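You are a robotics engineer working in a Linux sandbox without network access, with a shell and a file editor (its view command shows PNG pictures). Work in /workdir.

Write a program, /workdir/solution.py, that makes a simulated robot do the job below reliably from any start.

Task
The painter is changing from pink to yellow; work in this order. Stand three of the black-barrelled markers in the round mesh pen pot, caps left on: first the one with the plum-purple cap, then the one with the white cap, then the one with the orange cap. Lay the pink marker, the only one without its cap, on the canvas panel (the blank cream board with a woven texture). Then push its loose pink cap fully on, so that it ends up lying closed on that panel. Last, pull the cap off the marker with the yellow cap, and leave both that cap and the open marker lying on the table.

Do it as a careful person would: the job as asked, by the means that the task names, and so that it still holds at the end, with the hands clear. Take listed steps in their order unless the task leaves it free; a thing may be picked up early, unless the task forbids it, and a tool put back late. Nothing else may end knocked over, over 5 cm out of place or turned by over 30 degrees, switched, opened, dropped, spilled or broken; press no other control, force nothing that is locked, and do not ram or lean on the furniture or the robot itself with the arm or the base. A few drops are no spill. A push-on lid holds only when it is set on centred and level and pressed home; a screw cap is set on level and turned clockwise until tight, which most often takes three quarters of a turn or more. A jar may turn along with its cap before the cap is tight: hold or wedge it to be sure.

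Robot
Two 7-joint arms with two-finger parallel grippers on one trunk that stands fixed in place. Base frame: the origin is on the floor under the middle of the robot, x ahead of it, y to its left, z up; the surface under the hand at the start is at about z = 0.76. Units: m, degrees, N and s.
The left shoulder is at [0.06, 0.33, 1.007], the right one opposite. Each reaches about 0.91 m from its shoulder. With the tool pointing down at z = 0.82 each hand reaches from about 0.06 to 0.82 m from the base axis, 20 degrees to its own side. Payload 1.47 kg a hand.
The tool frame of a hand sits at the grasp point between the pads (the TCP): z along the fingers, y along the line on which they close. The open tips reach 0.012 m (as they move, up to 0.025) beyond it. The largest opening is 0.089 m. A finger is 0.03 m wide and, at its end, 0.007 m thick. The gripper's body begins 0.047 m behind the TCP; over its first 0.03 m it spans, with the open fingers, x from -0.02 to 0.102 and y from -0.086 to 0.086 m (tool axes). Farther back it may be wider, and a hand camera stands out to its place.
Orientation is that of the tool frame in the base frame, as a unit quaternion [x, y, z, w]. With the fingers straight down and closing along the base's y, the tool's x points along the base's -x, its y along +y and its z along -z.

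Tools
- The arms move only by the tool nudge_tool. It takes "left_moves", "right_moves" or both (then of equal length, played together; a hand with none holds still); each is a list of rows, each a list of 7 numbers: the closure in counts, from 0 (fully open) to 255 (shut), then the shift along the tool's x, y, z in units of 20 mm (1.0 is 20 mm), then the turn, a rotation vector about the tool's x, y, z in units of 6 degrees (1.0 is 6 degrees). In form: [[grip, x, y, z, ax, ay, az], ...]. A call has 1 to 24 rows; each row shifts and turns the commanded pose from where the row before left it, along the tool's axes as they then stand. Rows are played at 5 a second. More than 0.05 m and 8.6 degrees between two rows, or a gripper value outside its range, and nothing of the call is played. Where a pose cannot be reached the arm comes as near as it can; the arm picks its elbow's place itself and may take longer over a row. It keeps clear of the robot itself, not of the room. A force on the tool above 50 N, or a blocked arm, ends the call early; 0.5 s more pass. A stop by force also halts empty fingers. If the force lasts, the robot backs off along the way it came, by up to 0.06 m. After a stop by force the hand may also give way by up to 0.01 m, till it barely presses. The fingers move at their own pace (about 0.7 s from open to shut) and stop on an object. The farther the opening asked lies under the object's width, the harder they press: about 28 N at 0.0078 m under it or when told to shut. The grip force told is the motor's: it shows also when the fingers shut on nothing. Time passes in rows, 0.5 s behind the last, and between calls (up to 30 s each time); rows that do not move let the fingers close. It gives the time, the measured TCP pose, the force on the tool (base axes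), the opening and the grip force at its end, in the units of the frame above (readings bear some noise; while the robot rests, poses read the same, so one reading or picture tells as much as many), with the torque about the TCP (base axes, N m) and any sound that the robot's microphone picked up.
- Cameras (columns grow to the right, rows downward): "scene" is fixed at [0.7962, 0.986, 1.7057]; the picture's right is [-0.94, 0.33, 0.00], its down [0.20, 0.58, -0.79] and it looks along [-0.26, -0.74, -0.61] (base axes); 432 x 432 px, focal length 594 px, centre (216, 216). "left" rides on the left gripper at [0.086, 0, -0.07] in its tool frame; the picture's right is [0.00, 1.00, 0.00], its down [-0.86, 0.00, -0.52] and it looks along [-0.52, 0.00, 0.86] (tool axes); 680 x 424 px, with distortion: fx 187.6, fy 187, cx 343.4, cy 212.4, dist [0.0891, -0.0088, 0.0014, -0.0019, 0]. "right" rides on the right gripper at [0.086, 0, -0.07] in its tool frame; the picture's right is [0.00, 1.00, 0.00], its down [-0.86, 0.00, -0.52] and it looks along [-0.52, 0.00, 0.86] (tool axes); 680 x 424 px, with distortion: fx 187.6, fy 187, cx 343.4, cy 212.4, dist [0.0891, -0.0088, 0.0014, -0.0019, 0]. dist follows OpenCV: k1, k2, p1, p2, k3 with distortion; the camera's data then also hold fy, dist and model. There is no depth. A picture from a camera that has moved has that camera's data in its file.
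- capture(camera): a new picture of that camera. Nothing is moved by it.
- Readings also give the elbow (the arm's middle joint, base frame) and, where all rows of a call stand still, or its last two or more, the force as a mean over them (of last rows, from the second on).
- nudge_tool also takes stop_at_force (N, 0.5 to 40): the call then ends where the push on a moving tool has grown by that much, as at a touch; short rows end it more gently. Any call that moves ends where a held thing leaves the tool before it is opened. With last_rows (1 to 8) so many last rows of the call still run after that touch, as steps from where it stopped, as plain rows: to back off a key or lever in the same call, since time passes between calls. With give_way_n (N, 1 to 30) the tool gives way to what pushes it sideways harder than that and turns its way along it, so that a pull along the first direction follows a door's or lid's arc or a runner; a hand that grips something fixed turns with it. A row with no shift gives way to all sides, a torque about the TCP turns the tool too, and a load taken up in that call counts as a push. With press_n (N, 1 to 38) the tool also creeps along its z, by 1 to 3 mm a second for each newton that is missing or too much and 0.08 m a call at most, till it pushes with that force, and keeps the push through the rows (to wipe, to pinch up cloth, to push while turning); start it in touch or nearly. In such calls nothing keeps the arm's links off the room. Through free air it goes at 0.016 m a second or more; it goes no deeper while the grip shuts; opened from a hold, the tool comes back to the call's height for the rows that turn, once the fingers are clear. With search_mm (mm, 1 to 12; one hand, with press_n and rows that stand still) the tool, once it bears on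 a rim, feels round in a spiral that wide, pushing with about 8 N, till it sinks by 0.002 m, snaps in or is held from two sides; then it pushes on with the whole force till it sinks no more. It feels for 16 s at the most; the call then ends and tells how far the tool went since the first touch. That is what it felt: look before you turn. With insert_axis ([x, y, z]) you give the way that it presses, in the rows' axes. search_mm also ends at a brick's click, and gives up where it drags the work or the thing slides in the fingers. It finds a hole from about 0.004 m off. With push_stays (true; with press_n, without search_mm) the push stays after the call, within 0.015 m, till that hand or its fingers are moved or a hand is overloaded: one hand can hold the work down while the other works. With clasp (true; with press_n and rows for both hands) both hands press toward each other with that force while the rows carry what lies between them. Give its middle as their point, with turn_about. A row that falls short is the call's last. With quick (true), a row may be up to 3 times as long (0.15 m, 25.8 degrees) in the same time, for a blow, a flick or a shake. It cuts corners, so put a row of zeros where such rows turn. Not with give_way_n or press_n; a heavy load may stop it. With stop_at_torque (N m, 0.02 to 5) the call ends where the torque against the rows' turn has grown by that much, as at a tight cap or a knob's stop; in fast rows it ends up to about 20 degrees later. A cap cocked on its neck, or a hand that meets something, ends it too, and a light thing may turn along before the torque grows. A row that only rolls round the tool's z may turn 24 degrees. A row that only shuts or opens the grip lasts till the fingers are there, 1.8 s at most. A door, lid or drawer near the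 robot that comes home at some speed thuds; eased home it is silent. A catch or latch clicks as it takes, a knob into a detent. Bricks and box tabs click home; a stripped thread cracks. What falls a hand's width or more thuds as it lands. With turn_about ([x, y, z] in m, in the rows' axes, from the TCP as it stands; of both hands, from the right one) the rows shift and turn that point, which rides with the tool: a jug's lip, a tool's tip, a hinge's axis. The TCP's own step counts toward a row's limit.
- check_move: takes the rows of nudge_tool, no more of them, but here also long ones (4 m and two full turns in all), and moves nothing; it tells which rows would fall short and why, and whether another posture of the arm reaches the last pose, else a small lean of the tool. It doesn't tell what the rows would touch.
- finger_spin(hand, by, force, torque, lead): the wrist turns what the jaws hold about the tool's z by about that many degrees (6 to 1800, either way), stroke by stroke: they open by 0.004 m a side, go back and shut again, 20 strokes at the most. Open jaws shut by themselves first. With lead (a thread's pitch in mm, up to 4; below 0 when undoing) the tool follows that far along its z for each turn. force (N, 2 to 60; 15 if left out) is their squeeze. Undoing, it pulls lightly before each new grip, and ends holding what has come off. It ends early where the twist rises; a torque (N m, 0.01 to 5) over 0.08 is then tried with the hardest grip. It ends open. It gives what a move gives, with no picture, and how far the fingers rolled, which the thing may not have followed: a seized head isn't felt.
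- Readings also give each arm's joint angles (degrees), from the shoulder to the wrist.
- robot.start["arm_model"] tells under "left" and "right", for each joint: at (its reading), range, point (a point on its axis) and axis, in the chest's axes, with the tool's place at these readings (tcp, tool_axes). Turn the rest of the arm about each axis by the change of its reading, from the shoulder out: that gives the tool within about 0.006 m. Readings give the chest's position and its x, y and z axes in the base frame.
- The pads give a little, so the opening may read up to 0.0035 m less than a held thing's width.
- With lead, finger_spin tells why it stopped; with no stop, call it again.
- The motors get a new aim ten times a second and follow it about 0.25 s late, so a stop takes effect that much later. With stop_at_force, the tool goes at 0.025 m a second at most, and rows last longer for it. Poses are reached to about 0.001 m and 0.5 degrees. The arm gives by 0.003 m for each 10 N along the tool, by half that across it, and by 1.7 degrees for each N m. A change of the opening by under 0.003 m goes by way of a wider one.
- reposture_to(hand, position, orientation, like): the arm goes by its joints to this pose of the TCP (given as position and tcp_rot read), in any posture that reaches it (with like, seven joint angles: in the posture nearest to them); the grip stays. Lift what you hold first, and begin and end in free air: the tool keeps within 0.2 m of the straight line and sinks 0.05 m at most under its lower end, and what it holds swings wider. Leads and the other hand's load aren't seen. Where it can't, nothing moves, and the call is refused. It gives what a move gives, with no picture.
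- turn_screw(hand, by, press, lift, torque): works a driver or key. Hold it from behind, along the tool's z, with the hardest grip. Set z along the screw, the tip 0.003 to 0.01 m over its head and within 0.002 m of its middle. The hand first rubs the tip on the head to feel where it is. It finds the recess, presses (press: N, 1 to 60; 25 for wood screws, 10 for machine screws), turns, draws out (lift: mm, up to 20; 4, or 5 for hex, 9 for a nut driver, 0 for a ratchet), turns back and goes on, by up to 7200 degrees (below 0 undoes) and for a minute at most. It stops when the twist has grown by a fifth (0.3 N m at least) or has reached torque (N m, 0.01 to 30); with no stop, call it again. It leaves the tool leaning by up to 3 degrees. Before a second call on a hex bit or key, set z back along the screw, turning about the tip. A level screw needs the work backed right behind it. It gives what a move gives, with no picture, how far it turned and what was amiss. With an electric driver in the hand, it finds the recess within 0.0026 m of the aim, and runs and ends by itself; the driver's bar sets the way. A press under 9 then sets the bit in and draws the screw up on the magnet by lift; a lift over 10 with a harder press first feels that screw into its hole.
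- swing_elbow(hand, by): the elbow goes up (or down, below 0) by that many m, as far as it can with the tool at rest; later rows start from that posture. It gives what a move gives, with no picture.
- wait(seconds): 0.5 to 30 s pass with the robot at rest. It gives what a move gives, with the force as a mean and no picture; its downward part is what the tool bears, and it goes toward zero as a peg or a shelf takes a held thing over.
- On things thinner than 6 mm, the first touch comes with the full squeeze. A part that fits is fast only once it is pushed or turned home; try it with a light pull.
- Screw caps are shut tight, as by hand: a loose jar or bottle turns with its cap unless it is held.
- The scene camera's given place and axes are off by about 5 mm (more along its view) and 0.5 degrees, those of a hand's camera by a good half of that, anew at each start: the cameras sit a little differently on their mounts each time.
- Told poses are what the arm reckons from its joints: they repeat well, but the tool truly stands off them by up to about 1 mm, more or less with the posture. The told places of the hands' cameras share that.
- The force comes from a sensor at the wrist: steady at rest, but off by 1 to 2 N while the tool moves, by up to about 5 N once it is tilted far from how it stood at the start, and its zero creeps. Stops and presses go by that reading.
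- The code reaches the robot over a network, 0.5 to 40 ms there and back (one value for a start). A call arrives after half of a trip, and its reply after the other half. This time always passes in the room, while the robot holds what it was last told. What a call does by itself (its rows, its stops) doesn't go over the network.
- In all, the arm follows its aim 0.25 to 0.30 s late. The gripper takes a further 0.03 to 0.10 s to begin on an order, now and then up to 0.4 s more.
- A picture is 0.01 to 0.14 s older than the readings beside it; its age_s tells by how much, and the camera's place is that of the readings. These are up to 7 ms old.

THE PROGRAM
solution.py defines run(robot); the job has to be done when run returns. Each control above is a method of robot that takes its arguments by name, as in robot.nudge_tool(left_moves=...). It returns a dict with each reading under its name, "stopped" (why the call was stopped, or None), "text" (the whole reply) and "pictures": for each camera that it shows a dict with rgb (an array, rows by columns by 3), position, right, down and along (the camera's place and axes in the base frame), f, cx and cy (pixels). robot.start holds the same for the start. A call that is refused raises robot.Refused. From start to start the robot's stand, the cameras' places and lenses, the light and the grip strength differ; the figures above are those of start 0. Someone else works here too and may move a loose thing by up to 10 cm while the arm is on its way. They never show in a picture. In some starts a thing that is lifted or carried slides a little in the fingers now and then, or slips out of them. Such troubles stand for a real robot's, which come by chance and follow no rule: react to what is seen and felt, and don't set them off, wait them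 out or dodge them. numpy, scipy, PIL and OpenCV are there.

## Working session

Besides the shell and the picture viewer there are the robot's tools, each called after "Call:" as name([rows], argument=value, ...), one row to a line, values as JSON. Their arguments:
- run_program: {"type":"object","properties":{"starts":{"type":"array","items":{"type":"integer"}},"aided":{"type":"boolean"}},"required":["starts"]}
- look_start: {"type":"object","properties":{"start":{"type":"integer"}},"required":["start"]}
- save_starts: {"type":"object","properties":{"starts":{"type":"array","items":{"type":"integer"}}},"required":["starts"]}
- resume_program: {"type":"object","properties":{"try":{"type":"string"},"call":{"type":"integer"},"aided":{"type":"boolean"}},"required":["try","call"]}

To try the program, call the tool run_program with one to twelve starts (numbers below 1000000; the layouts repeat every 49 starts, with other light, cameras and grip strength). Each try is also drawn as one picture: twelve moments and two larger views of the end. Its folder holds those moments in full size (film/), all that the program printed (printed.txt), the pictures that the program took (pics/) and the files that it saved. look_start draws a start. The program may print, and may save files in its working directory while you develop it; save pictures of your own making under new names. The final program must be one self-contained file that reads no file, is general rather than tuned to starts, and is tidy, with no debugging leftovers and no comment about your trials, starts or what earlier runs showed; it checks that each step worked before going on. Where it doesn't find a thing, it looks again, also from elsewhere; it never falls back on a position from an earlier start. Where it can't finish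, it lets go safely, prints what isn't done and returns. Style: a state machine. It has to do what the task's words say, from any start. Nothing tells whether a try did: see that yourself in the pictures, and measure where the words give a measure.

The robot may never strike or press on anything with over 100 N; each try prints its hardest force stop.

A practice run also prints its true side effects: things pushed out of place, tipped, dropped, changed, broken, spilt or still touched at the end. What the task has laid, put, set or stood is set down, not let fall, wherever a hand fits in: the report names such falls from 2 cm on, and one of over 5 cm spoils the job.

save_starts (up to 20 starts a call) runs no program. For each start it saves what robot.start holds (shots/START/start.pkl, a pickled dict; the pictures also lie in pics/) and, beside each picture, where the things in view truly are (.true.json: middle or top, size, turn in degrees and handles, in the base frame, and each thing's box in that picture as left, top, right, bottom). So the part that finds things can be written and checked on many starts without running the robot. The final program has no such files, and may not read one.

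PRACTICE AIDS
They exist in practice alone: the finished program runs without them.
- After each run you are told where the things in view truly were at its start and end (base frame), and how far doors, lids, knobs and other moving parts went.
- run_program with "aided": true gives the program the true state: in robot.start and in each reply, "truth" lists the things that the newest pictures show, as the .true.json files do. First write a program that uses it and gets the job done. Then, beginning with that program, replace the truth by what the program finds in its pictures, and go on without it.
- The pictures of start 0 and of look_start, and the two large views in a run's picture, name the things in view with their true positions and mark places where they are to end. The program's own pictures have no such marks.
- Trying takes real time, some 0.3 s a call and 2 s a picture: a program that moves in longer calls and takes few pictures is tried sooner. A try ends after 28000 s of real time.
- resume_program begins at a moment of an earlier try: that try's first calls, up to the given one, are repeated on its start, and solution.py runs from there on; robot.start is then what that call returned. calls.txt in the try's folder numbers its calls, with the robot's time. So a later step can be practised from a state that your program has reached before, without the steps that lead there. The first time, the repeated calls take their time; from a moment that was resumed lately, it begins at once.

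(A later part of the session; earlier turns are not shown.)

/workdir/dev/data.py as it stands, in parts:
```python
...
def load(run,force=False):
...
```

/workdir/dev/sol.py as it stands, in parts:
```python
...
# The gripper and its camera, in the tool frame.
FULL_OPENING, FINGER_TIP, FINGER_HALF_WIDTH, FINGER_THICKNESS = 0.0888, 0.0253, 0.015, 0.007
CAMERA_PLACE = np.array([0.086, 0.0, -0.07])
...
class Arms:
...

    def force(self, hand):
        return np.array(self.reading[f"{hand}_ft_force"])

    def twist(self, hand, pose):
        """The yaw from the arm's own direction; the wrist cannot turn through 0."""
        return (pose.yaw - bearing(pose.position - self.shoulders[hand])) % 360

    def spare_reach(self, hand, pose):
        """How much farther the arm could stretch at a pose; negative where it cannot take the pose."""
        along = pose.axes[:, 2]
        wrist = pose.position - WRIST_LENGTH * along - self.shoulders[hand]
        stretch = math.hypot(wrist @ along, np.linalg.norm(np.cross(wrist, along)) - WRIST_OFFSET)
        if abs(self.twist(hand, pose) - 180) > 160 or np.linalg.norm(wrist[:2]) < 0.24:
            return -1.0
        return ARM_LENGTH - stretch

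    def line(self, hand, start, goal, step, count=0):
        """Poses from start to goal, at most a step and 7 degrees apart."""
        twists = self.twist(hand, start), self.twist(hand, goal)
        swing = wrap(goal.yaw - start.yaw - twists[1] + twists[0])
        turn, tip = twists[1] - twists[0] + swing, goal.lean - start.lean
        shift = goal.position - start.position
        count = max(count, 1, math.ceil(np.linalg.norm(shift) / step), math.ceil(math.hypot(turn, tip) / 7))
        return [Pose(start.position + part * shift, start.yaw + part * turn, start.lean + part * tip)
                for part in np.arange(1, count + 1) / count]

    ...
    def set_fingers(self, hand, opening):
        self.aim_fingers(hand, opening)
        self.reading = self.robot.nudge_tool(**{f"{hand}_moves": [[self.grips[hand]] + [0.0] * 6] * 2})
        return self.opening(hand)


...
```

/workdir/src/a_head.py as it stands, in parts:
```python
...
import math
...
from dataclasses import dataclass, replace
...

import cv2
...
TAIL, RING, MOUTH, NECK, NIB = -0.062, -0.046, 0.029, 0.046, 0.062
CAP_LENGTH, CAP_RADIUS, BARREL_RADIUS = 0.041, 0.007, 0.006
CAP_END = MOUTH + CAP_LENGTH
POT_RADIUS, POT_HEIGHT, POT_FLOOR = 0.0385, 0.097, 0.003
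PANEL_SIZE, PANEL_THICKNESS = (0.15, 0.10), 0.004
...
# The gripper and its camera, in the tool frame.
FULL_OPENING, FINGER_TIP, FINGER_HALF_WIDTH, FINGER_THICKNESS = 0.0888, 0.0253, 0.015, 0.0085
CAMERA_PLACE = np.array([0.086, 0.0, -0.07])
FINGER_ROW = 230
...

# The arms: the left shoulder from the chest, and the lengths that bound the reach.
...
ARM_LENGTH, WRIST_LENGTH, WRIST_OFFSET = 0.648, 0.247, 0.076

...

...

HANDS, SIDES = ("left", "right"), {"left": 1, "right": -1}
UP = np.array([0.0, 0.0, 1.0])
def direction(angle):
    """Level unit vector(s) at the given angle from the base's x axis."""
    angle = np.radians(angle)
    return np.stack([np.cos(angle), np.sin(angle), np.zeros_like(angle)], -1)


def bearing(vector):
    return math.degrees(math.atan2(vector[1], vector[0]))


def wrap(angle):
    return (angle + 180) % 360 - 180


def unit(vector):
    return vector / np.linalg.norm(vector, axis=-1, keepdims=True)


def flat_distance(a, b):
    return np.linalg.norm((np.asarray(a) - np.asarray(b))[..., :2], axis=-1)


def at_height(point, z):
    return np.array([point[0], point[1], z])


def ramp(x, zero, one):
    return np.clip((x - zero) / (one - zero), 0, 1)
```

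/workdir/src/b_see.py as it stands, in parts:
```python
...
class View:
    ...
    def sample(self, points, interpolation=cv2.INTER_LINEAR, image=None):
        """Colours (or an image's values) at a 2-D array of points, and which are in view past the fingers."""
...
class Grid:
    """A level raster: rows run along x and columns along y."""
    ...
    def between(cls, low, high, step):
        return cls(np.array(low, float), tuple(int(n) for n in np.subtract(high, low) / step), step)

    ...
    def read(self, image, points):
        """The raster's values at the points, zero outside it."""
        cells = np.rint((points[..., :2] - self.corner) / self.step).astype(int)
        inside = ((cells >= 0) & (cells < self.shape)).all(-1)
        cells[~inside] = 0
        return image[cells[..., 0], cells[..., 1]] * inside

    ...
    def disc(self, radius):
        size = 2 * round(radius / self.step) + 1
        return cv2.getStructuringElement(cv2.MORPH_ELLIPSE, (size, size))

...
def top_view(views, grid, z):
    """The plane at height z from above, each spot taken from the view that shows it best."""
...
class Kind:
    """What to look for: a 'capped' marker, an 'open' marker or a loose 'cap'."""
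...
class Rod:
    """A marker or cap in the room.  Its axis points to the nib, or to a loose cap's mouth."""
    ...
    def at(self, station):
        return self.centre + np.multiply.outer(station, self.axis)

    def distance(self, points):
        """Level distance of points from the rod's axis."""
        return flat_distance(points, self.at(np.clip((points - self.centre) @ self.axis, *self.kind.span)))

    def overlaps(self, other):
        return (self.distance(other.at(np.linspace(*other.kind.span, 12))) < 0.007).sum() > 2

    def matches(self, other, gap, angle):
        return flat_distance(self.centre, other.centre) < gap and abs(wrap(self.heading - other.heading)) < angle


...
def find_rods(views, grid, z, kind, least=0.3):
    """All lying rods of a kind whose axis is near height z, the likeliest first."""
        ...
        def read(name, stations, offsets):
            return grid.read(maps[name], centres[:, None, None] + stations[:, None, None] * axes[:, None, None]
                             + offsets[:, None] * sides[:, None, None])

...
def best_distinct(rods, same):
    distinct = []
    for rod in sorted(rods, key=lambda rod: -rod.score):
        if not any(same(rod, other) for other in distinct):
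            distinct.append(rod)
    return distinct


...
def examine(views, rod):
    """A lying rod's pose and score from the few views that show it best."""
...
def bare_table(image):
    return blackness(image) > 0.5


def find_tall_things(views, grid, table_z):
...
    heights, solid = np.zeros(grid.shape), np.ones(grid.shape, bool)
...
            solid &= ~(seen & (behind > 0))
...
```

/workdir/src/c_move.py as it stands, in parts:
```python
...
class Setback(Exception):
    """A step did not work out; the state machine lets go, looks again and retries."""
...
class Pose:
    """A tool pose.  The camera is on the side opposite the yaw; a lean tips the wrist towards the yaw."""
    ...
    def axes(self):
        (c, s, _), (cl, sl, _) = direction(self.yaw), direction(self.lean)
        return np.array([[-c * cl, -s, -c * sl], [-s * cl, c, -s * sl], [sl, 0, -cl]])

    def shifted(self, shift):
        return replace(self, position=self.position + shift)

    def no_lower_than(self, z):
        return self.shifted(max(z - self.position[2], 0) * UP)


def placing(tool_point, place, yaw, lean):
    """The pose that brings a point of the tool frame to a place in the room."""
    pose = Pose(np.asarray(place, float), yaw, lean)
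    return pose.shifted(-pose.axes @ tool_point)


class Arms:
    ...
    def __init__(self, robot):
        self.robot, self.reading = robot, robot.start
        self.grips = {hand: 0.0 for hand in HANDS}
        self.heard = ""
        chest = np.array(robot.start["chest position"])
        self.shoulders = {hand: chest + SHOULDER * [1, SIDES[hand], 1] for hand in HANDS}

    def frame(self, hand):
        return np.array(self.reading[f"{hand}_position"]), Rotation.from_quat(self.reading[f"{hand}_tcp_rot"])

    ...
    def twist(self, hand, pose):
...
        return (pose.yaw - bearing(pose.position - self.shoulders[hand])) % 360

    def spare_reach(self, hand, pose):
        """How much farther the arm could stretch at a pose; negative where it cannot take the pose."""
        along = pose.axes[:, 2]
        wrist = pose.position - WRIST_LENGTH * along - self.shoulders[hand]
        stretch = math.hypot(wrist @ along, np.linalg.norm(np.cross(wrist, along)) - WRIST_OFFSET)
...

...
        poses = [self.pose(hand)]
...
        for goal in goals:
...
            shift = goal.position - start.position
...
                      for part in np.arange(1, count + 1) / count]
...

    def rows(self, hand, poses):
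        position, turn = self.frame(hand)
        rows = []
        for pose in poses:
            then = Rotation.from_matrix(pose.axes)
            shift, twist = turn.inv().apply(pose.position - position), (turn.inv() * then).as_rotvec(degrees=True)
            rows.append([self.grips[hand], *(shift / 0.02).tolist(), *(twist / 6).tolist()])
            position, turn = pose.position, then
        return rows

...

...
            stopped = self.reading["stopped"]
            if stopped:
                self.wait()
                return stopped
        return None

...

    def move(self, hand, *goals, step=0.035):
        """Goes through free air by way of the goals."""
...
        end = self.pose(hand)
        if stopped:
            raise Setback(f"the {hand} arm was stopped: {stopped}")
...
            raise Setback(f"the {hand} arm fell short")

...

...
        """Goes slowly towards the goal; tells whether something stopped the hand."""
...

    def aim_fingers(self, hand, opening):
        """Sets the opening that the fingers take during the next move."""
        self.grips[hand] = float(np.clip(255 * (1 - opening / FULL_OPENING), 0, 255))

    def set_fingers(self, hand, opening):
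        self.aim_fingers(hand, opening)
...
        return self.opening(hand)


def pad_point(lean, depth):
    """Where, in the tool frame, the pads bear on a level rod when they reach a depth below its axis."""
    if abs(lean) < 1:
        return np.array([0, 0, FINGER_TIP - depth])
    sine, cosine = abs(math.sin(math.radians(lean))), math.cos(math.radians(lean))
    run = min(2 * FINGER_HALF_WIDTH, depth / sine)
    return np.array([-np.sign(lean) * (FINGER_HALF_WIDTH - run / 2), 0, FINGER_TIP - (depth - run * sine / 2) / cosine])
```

View /tmp/m.png

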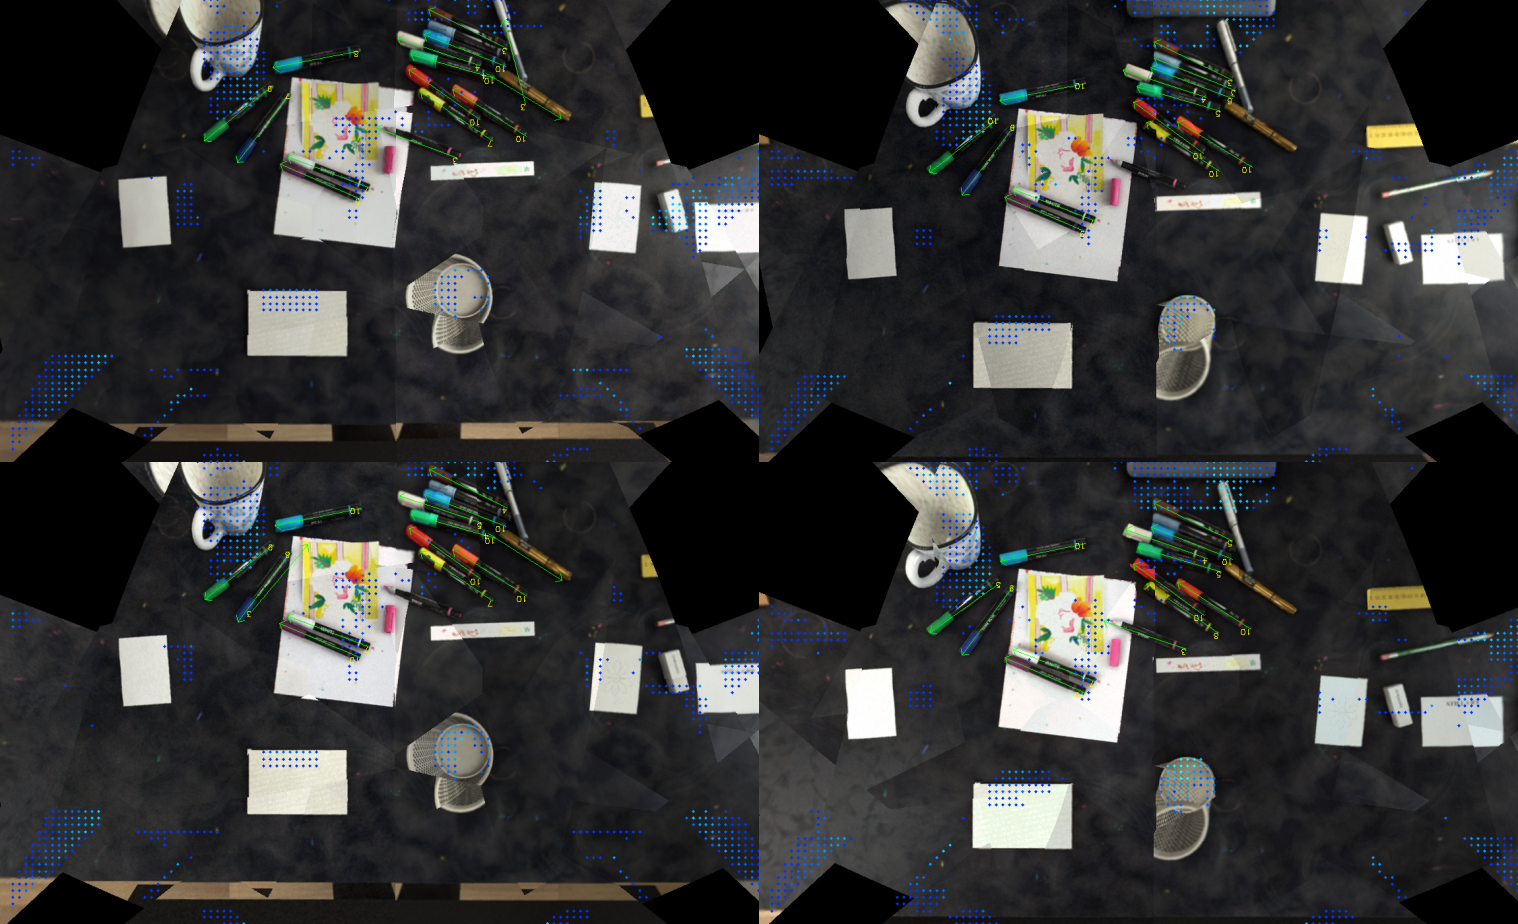

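```bash
cd /workdir; python3 - <<'E'
s=open('src/b_see.py').read()
a=s.index("def find_tall_things(")
s=s[:a]+'''def find_tall_things(views, grid, table_z):
    """Points on top of whatever may stand tall: no view shows bare table behind or below them."""
    bare = [cv2.erode(bare_table(view.rgb).astype(np.uint8), np.ones((5, 5), np.uint8)) for view in views]
    heights, solid = np.zeros(grid.shape), np.ones(grid.shape, bool)
    for height in np.arange(0.02, 0.15, 0.02):
        shown = np.zeros(grid.shape, int)
        for view, image in zip(views, bare):
            behind, seen = view.sample(grid.points(table_z + height), image=image)
            solid &= ~(seen & (behind > 0))
            shown += seen
        heights[solid & (shown > 2)] = height + 0.015
    return (grid.points(table_z) + heights[..., None] * UP)[heights > 0.09]
'''
open('src/b_see.py','w').write(s)
E
cat > src/d_plan.py <<'E'


# ------------------------------------------------------------------- planning

PLUM, WHITE, ORANGE, YELLOW, PINK = (Kind(paint, "capped") for paint in ("plum", "white", "orange", "yellow", "pink"))
OPEN_PINK, PINK_CAP = Kind("pink", "open"), Kind("pink", "cap")
OPEN_YELLOW, YELLOW_CAP = Kind("yellow", "open"), Kind("yellow", "cap")
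ANY_MARKER = Kind(None, "capped")


class Table:
    """What is known of the table and of the things on it."""

    def __init__(self):
        self.height = TABLE_HEIGHT
        self.views = []
        self.pot = self.panel = self.panel_heading = self.near_edge = None
        self.rods = {}
        self.markers = []
        self.bystanders = []
        self.tall = np.zeros((0, 3))

    @property
    def cruise(self):
        """A height at which the tool passes over everything."""
        return self.height + 0.18

    def on_panel(self, point, margin=0.0):
        offset = point - self.panel
        return all(abs(offset @ direction(self.panel_heading + turn)) < size / 2 - margin
                   for turn, size in zip((0, 90), PANEL_SIZE))

    def lying(self, kind, centre, heading, score=1.0):
        """A rod at rest on the table or on the panel."""
        rise = (BARREL_RADIUS + 0.0005 if kind.form == "capped" else kind.radius)
        rise += PANEL_THICKNESS if self.on_panel(centre) else 0
        return Rod(kind, at_height(centre, self.height + rise), direction(heading), score)

    def search(self, views, grid, kind, guess=None):
        """The lying rods of a kind that the views show, the likeliest first."""
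        rods = find_rods(views, grid, self.height + CAP_RADIUS, kind, 0.3 if kind is ANY_MARKER else 0.1)
        rods = rods if kind is ANY_MARKER else rods[:6] + [guess] * (guess is not None)
        rods = [examine(views, self.lying(kind, rod.centre, rod.heading)) for rod in rods]
        return best_distinct([rod for rod in rods if rod.score > 0.4], Rod.overlaps)

    def find(self, views, grid, kind, guess=None):
        """The rod of a kind, or None.  Markers that were told from it before do not count."""
        rods = [rod for rod in self.search(views, grid, kind, guess)
                if not any(rod.matches(other, 0.008, 10) for other in self.bystanders)]
        return rods[0] if rods else None

    def note_markers(self, views, grid):
        """Updates where markers of any colour lie, as these may be in the fingers' way."""
        found = self.search(views, grid, ANY_MARKER)
        self.markers = found + [old for old in self.markers if old.score > 0.6 and not any(
            old.overlaps(new) or old.matches(new, 0.012, 10) for new in found)]

    def forget(self, rod):
        self.rods.pop(rod.kind, None)
        self.markers = [other for other in self.markers if not other.overlaps(rod)]

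    def room_beside(self, rod, first, last):
        """The free width from a rod's axis to its neighbours on its left and right, between two stations."""
        rooms = np.full(2, 0.04)
        loose = [other for other in self.rods.values() if other.kind.form != "capped"]
        for other in self.markers + loose:
            if other.kind == rod.kind or other.overlaps(rod):
                continue
            stations = np.arange(*other.kind.span, 0.001)
            radii = np.where((stations > MOUTH) & (other.kind.form == "capped"), CAP_RADIUS, other.kind.radius)
            offsets = other.at(stations) - rod.centre
            along, aside = offsets @ rod.axis, offsets @ np.cross(UP, rod.axis)
            spread = radii * np.linalg.norm(np.cross(rod.axis, other.axis))
            beside = (along + spread > first) & (along - spread < last)
            for index, sign in enumerate((1, -1)):
                rooms[index] = (sign * aside - radii)[beside & (sign * aside > 0)].min(initial=rooms[index])
        return rooms

    def obstacles(self):
        """Points on top of the tall things, the pot with markers leaning out of it included."""
        ring = direction(np.arange(0.0, 360, 20))
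        return np.vstack([self.tall, self.pot + (POT_RADIUS + 0.002) * ring + POT_HEIGHT * UP,
                          self.pot + (POT_RADIUS + 0.015) * ring + 0.125 * UP])

    def clearance(self, pose):
        """How far the hand and its camera stay from everything tall."""
        offsets = (pose.position + HAND_SPHERES[:, :3] @ pose.axes.T)[:, None] - self.obstacles()
        offsets[..., 2] = offsets[..., 2].clip(0)
        return (np.linalg.norm(offsets, axis=-1).min(1) - HAND_SPHERES[:, 3]).min()

    def free_room(self, grid, ignoring):
        """For each cell, the distance to anything that is not bare table."""
        image, seen = top_view(self.views, grid, self.height)
        taken = cv2.morphologyEx((~bare_table(image) | ~seen).astype(np.uint8), cv2.MORPH_CLOSE, grid.disc(0.004))
        _, labels, stats, _ = cv2.connectedComponentsWithStats(taken)
        taken = (taken > 0) & (stats[:, cv2.CC_STAT_AREA] * grid.step ** 2 > 0.012 ** 2)[labels]
        points = grid.points(self.height)
        for rod in self.markers + [rod for rod in self.rods.values() if rod.kind != ignoring]:
            taken |= rod.distance(points) < CAP_RADIUS
        for turn in (-1, 0, 1):
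            middle = self.panel + turn * 0.025 * direction(self.panel_heading)
            taken |= flat_distance(points, middle) < PANEL_SIZE[1] / 2
        taken |= (flat_distance(points, self.pot) < POT_RADIUS) | (points[..., 0] < self.near_edge)
        free = np.pad(~taken, 1).astype(np.uint8)
        return grid.step * cv2.distanceTransform(free, cv2.DIST_L2, 5)[1:-1, 1:-1]

    def bare_spots(self, kind, near, heading, extra=0.0):
        """Places on bare table for a rod, with extra room in front; roomy ones near the given pose come first."""
        grid = Grid.between(*WORK_AREA, 0.002)
        room = self.free_room(grid, kind)
        centres = Grid.between(*WORK_AREA, 0.02).points(self.height).reshape(-1, 3)
        headings = np.arange(0.0, 360, 15)
        stations = np.linspace(kind.span[0], kind.span[1] + extra, 12)
        points = centres[:, None, None] + stations[:, None] * direction(headings)[:, None]
        rooms = grid.read(room, points).min(2)
        merit = (rooms.clip(0, 0.06) + 0.2 * flat_distance(points, self.pot).min(2).clip(0, 0.2)
                 - 0.08 * flat_distance(centres, near)[:, None] - 0.00005 * np.abs(wrap(headings - heading)))
        for index in np.argsort(-merit, axis=None):
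            cell, turn = np.unravel_index(index, merit.shape)
            if rooms[cell, turn] > 0.025:
                yield self.lying(kind, centres[cell], headings[turn])

    def panel_spots(self, kind):
        """Places for a marker across the middle of the panel, the straightest first."""
        for slant in (0, 15, -15, 30, -30, 50, -50, 70, -70, 90):
            for heading in sorted(self.panel_heading + slant + np.array([0, 180]), key=lambda a: abs(wrap(a - 90))):
                yield self.lying(kind, self.panel - (TAIL + CAP_END) / 2 * direction(heading), heading)


@dataclass(frozen=True)
class Grasp:
    """A way to hold a lying rod, with the camera on the side of its tail unless flipped."""
    hand: str
    station: float
    lean: float
    flipped: bool = False

    def pose(self, rod, depth=0.005):
        """The tool's pose with the finger tips at that depth under the rod's axis."""
        return placing(pad_point(self.lean, depth), rod.at(self.station), rod.heading + 180 * self.flipped, self.lean)


def all_grasps(kind):
    stations = [0.0] if kind.form == "cap" else [-0.052, -0.04, -0.02, 0.0, 0.02] + [0.052] * (kind.form == "capped")
    return [Grasp(hand, station, lean, flipped) for hand in HANDS for station in stations
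            for lean in (0, -10, -20, 15, 30, 45) for flipped in (False, True)]


def other_hand(hand):
    return HANDS[1 - HANDS.index(hand)]


def holder_grasp(hand):
    """For work with both hands, which lean away from each other: the hand on the barrel."""
    return Grasp(hand, -0.02, -15)


def helper_grasp(hand):
    """The hand on the cap of a marker that the other hand holds."""
    return Grasp(hand, 0.053, -15, flipped=True)


@dataclass
class Hold:
    """A rod in a hand, in the tool frame."""
    grasp: Grasp
    rod: Rod

    @classmethod
    def of(cls, grasp, rod, pose):
        """Closed fingers bring a rod into the plane between them."""
        centre, axis = (vector @ pose.axes * [1, 0, 1] for vector in (rod.centre - pose.position, rod.axis))
        return cls(grasp, Rod(rod.kind, centre, unit(axis)))

    def rod_at(self, pose):
        return Rod(self.rod.kind, pose.position + pose.axes @ self.rod.centre, pose.axes @ self.rod.axis)

    def pose_for(self, rod):
        """The tool pose that brings the held rod to the given one."""
        yaw = rod.heading + 180 * self.grasp.flipped
        lean = bearing(-self.rod.axis[::2]) - bearing([rod.axis @ direction(yaw), rod.axis[2]])
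        return placing(self.rod.centre, rod.centre, yaw, wrap(lean))


class Planner:
    """Chooses grasps and places that the arms reach and that the hands have room for."""

    def __init__(self, arms, table):
        self.arms, self.table = arms, table

    def ease(self, hand, pose):
        """How comfortably a hand takes a pose, coming from above; None if it cannot."""
        spare = min(self.arms.spare_reach(hand, pose.no_lower_than(z)) for z in (0, self.table.cruise))
        twist = abs(self.arms.twist(hand, pose) - 180)
        if spare < 0.008 or twist > 174:
            return None
        clearance = self.table.clearance(pose)
        if clearance < 0.003:
            return None
        return ramp(spare, 0, 0.05) + ramp(clearance, 0, 0.04) - 0.7 * ramp(twist, 130, 174)

    def finger_rooms(self, rod, grasp):
        """The room on the left and right of a rod that is left over when the fingers close on it."""
        radius = CAP_RADIUS if grasp.station > MOUTH else rod.kind.radius
        span = grasp.station - FINGER_HALF_WIDTH - 0.001, grasp.station + FINGER_HALF_WIDTH + 0.001
        return self.table.room_beside(rod, *span) - radius - FINGER_THICKNESS

    def best_grasp(self, rod, grasps, crowded=False):
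        """The best of the grasps that can be made on a lying rod, or None."""
        best, best_merit = None, -math.inf
        for grasp in grasps:
            ease = self.ease(grasp.hand, grasp.pose(rod))
            room = self.finger_rooms(rod, grasp).min() if ease is not None else -1
            if ease is not None and (room > 0.0035 or crowded):
                merit = (ease + 1.5 * ramp(room, 0.002, 0.01) - abs(grasp.lean) / 70 - 6 * abs(grasp.station)
                         - 0.1 * grasp.flipped)
                best, best_merit = (grasp, merit) if merit > best_merit else (best, best_merit)
        return best

    def reaching(self, spot, grasps, least=-math.inf):
        """Those of the grasps that can be made at a free spot."""
        return [grasp for grasp in grasps if (self.ease(grasp.hand, grasp.pose(spot)) or -math.inf) > least]

    def holder_at(self, spot, least=-math.inf):
        """The hand to hold a marker's barrel at a spot while the other works its cap, or None."""
        holder = "right" if spot.axis[1] > 0 else "left"
        drawn_back = replace(spot, centre=spot.at(PULL))
        fits = (abs(spot.axis[1]) > 0.6 and self.reaching(spot, [holder_grasp(holder)], least)
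                and all(self.reaching(place, [helper_grasp(other_hand(holder))], least) for place in (spot, drawn_back)))
        return holder if fits else None

    def potting_yaw(self):
        """The way that markers are to lean in the pot, and the hands that can stand them so."""
        def merit(hand, yaw):
            pose = Pose(self.table.pot + 0.26 * UP, yaw, POTTING_GRASP_LEAN + POTTING_TILT - 90)
            spare, twist = self.arms.spare_reach(hand, pose), abs(self.arms.twist(hand, pose) - 180)
            return (spare > 0.02 and twist < 140) * (1 + ramp(spare, 0, 0.08) - ramp(twist, 100, 140) / 2)

        yaw = max(np.arange(0.0, 360, 10), key=lambda yaw: sum(merit(hand, yaw) for hand in HANDS))
        return yaw, [hand for hand in HANDS if merit(hand, yaw)]

    def viewpoint(self, point, hands=HANDS, yaw=None, height=0.27, lean=10):
        """A hand and its pose to look down on a point, turning as little as need be unless a yaw is given."""
        options = []
        for hand in hands:
            now = self.arms.pose(hand)
            for turn in np.arange(-180.0, 180, 15) if yaw is None else (0, 15, -15, 30, -30):
                pose = placing(CAMERA_PLACE, at_height(point, self.table.height + height),
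                               (now.yaw if yaw is None else yaw) + turn, lean)
                ease = self.ease(hand, pose)
                if ease is not None:
                    swing = abs(self.arms.twist(hand, pose) - self.arms.twist(hand, now))
                    cost = swing / 300 + abs(turn) / 100 + 2 * flat_distance(now.position, pose.position)
                    options.append((ease - cost, hand, pose))
        return max(options, key=lambda option: option[0])[1:] if options else None
E
python3 - <<'E'
s=open('/workdir/src/a_head.py').read()
def sub(a,b):
    global s
    assert s.count(a)==1,(a,s.count(a))
    s=s.replace(a,b)
sub("from dataclasses import dataclass, replace\n","from collections import Counter\nfrom dataclasses import dataclass, replace\nfrom enum import Enum\n")
sub("0.0888, 0.0253, 0.015, 0.007","0.0888, 0.0253, 0.015, 0.0085")
sub("FINGER_ROW = 230\n","""FINGER_ROW = 230
HAND_SPHERES = np.array([[0, 0, 0.005, 0.022], [0, 0, -0.035, 0.045], [0, 0, -0.08, 0.06], [0, 0, -0.14, 0.05],
                         [0, 0, -0.2, 0.05], [0.086, 0, -0.08, 0.035]])
""")
sub("HANDS, SIDES =","""# The table's rough height, and the part of it that the arms reach.
TABLE_HEIGHT = 0.76
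WORK_AREA = (0.2, -0.56), (0.96, 0.6)

# A marker goes into the pot held at its cap, with the hand leaning, and a little off the vertical.
POTTING_STATION, POTTING_GRASP_LEAN, POTTING_TILT = 0.055, 45, 12
# How far a cap is drawn back to be clear of the nib.
PULL = 0.048

HANDS, SIDES =""")
open('/workdir/src/a_head.py','w').write(s)

s=open('/workdir/src/c_move.py').read()
sub('''        """The yaw from the arm's own direction; the wrist cannot turn through 0."""
''','''        """The yaw from the arm's own direction; the wrist turns from about 0 to 360 and no farther."""
''')
sub('''        if abs(self.twist(hand, pose) - 180) > 160 or np.linalg.norm(wrist[:2]) < 0.24:
            return -1.0
        return ARM_LENGTH - stretch
''','''        return min(ARM_LENGTH - stretch, np.linalg.norm(wrist[:2]) - 0.24)
''')
a=s.index("    def line("); b=s.index("    def rows(")
s=s[:a]+'''    def path(self, hand, goals, step):
        """Poses from here on straight lines by way of the goals, at most a step and 7 degrees apart."""
        poses = [self.pose(hand)]
        roll = 180 + SIDES[hand] * self.reading[f"{hand}_joint angles"][6]
        twist = roll + wrap(self.twist(hand, poses[0]) - roll)
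        for goal in goals:
            start, change = poses[-1], self.twist(hand, goal) - twist
            if abs(wrap(goal.yaw - start.yaw)) < 10 and abs(twist + wrap(change) - 180) < 190:
                change = wrap(change)
            twist += change
            turn, tip = change + wrap(goal.yaw - start.yaw - change), goal.lean - start.lean
            shift = goal.position - start.position
            count = max(1, math.ceil(np.linalg.norm(shift) / step), math.ceil(math.hypot(turn, tip) / 7))
            poses += [Pose(start.position + part * shift, start.yaw + part * turn, start.lean + part * tip)
                      for part in np.arange(1, count + 1) / count]
        return poses[1:]

'''+s[b:]
a=s.index("    def play("); b=s.index("    def aim_fingers(")
s=s[:a]+'''    def take_reading(self, reply):
        self.reading = reply
        self.heard += f" {reply.get('heard', '')}"

    def play(self, hand, poses, **options):
        """Plays a path and comes to rest.  Tells why it was cut short, if it was."""
        rows = self.rows(hand, poses + poses[-1:] * 2)
        for first in range(0, len(rows), 24):
            self.take_reading(self.robot.nudge_tool(**{f"{hand}_moves": rows[first:first + 24]}, **options))
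            stopped = self.reading["stopped"]
            if stopped:
                self.wait()
                return stopped
        return None

    def wait(self, seconds=0.5):
        self.take_reading(self.robot.wait(seconds=seconds))

    def move(self, hand, *goals, step=0.035):
        """Goes through free air by way of the goals."""
        stopped = self.play(hand, self.path(hand, goals, step))
        end = self.pose(hand)
        if stopped:
            raise Setback(f"the {hand} arm was stopped: {stopped}")
        if np.linalg.norm(end.position - goals[-1].position) > 0.01 or abs(wrap(end.yaw - goals[-1].yaw)) > 5:
            raise Setback(f"the {hand} arm fell short")

    def shift(self, hand, shift, step=0.035):
        self.move(hand, self.pose(hand).shifted(shift), step=step)

    def feel(self, hand, goal, force, step=0.0015):
        """Goes slowly towards the goal; tells whether something stopped the hand."""
        return bool(self.play(hand, self.path(hand, [goal], step), stop_at_force=force))

'''+s[b:]
sub('''        self.reading = self.robot.nudge_tool(**{f"{hand}_moves": [[self.grips[hand]] + [0.0] * 6] * 2})
''','''        self.take_reading(self.robot.nudge_tool(**{f"{hand}_moves": [[self.grips[hand]] + [0.0] * 6] * 2}))
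''')
sub("        self.grips = {hand: 0.0 for hand in HANDS}\n","        self.grips = {hand: 0.0 for hand in HANDS}\n        self.heard = \"\"\n")
sub('''    def force(self, hand):
        return np.array(self.reading[f"{hand}_ft_force"])

''','')
open('/workdir/src/c_move.py','w').write(s)
E
python3 - <<'E'
import pickle,numpy as np,math
for s in range(0,35,3):
    d=pickle.load(open(f'/workdir/shots/{s}/start.pkl','rb')); o=[]
    for h,sg in (('left',1),('right',-1)):
        p=d[h+'_position']; az=math.degrees(math.atan2(p[1]-sg*.33,p[0]-.06))
        o.append((p,d[h+'_tcp_rot'][0],round(-az%360),180+sg*d[h+'_joint angles'][6]))
    print(o)
E
```

```text
[([0.3466, 0.182, 1.1396], 0.0, 27, 35.900000000000006), ([0.3749, -0.1155, 1.0913], 0.002, 326, 320.3)]
[([0.3566, 0.1623, 1.1499], 0.0, 29, 40.599999999999994), ([0.4335, -0.1622, 1.0742], 0.0, 336, 321.2)]
[([0.3516, 0.1725, 1.1158], -0.001, 28, 47.099999999999994), ([0.3723, -0.1218, 1.1575], -0.001, 326, 321.1)]
[([0.3453, 0.1845, 1.1401], 0.0, 27, 41.599999999999994), ([0.4159, -0.2029, 1.0743], 0.0, 340, 317.9)]
[([0.3416, 0.1918, 1.1412], 0.0, 26, 41.69999999999999), ([0.3622, -0.1492, 1.131], 0.0, 329, 320.9)]
[([0.35, 0.1758, 1.1456], 0.0, 28, 41.30000000000001), ([0.4222, -0.1885, 1.0798], -0.001, 339, 319.4)]
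[([0.3409, 0.1923, 1.174], -0.001, 26, 34.80000000000001), ([0.3811, -0.0895, 1.0889], 0.0, 323, 320.7)]
[([0.357, 0.1614, 1.1034], -0.001, 30, 41.80000000000001), ([0.3558, -0.1652, 1.1328], 0.001, 331, 316.2)]
[([0.3645, 0.1431, 1.0871], 0.0, 32, 45.0), ([0.3558, -0.1625, 1.1407], -0.001, 330, 316.4)]
[([0.3585, 0.1585, 1.1721], 0.0, 30, 42.19999999999999), ([0.3657, -0.1396, 1.1355], 0.005, 328, 320.2)]
[([0.3461, 0.1825, 1.1042], 0.001, 27, 41.900000000000006), ([0.3549, -0.166, 1.1124], 0.0, 331, 316.1)]
[([0.3715, 0.1243, 1.1209], 0.0, 33, 37.099999999999994), ([0.3529, -0.1703, 1.1766], 0.0, 331, 317.0)]
```

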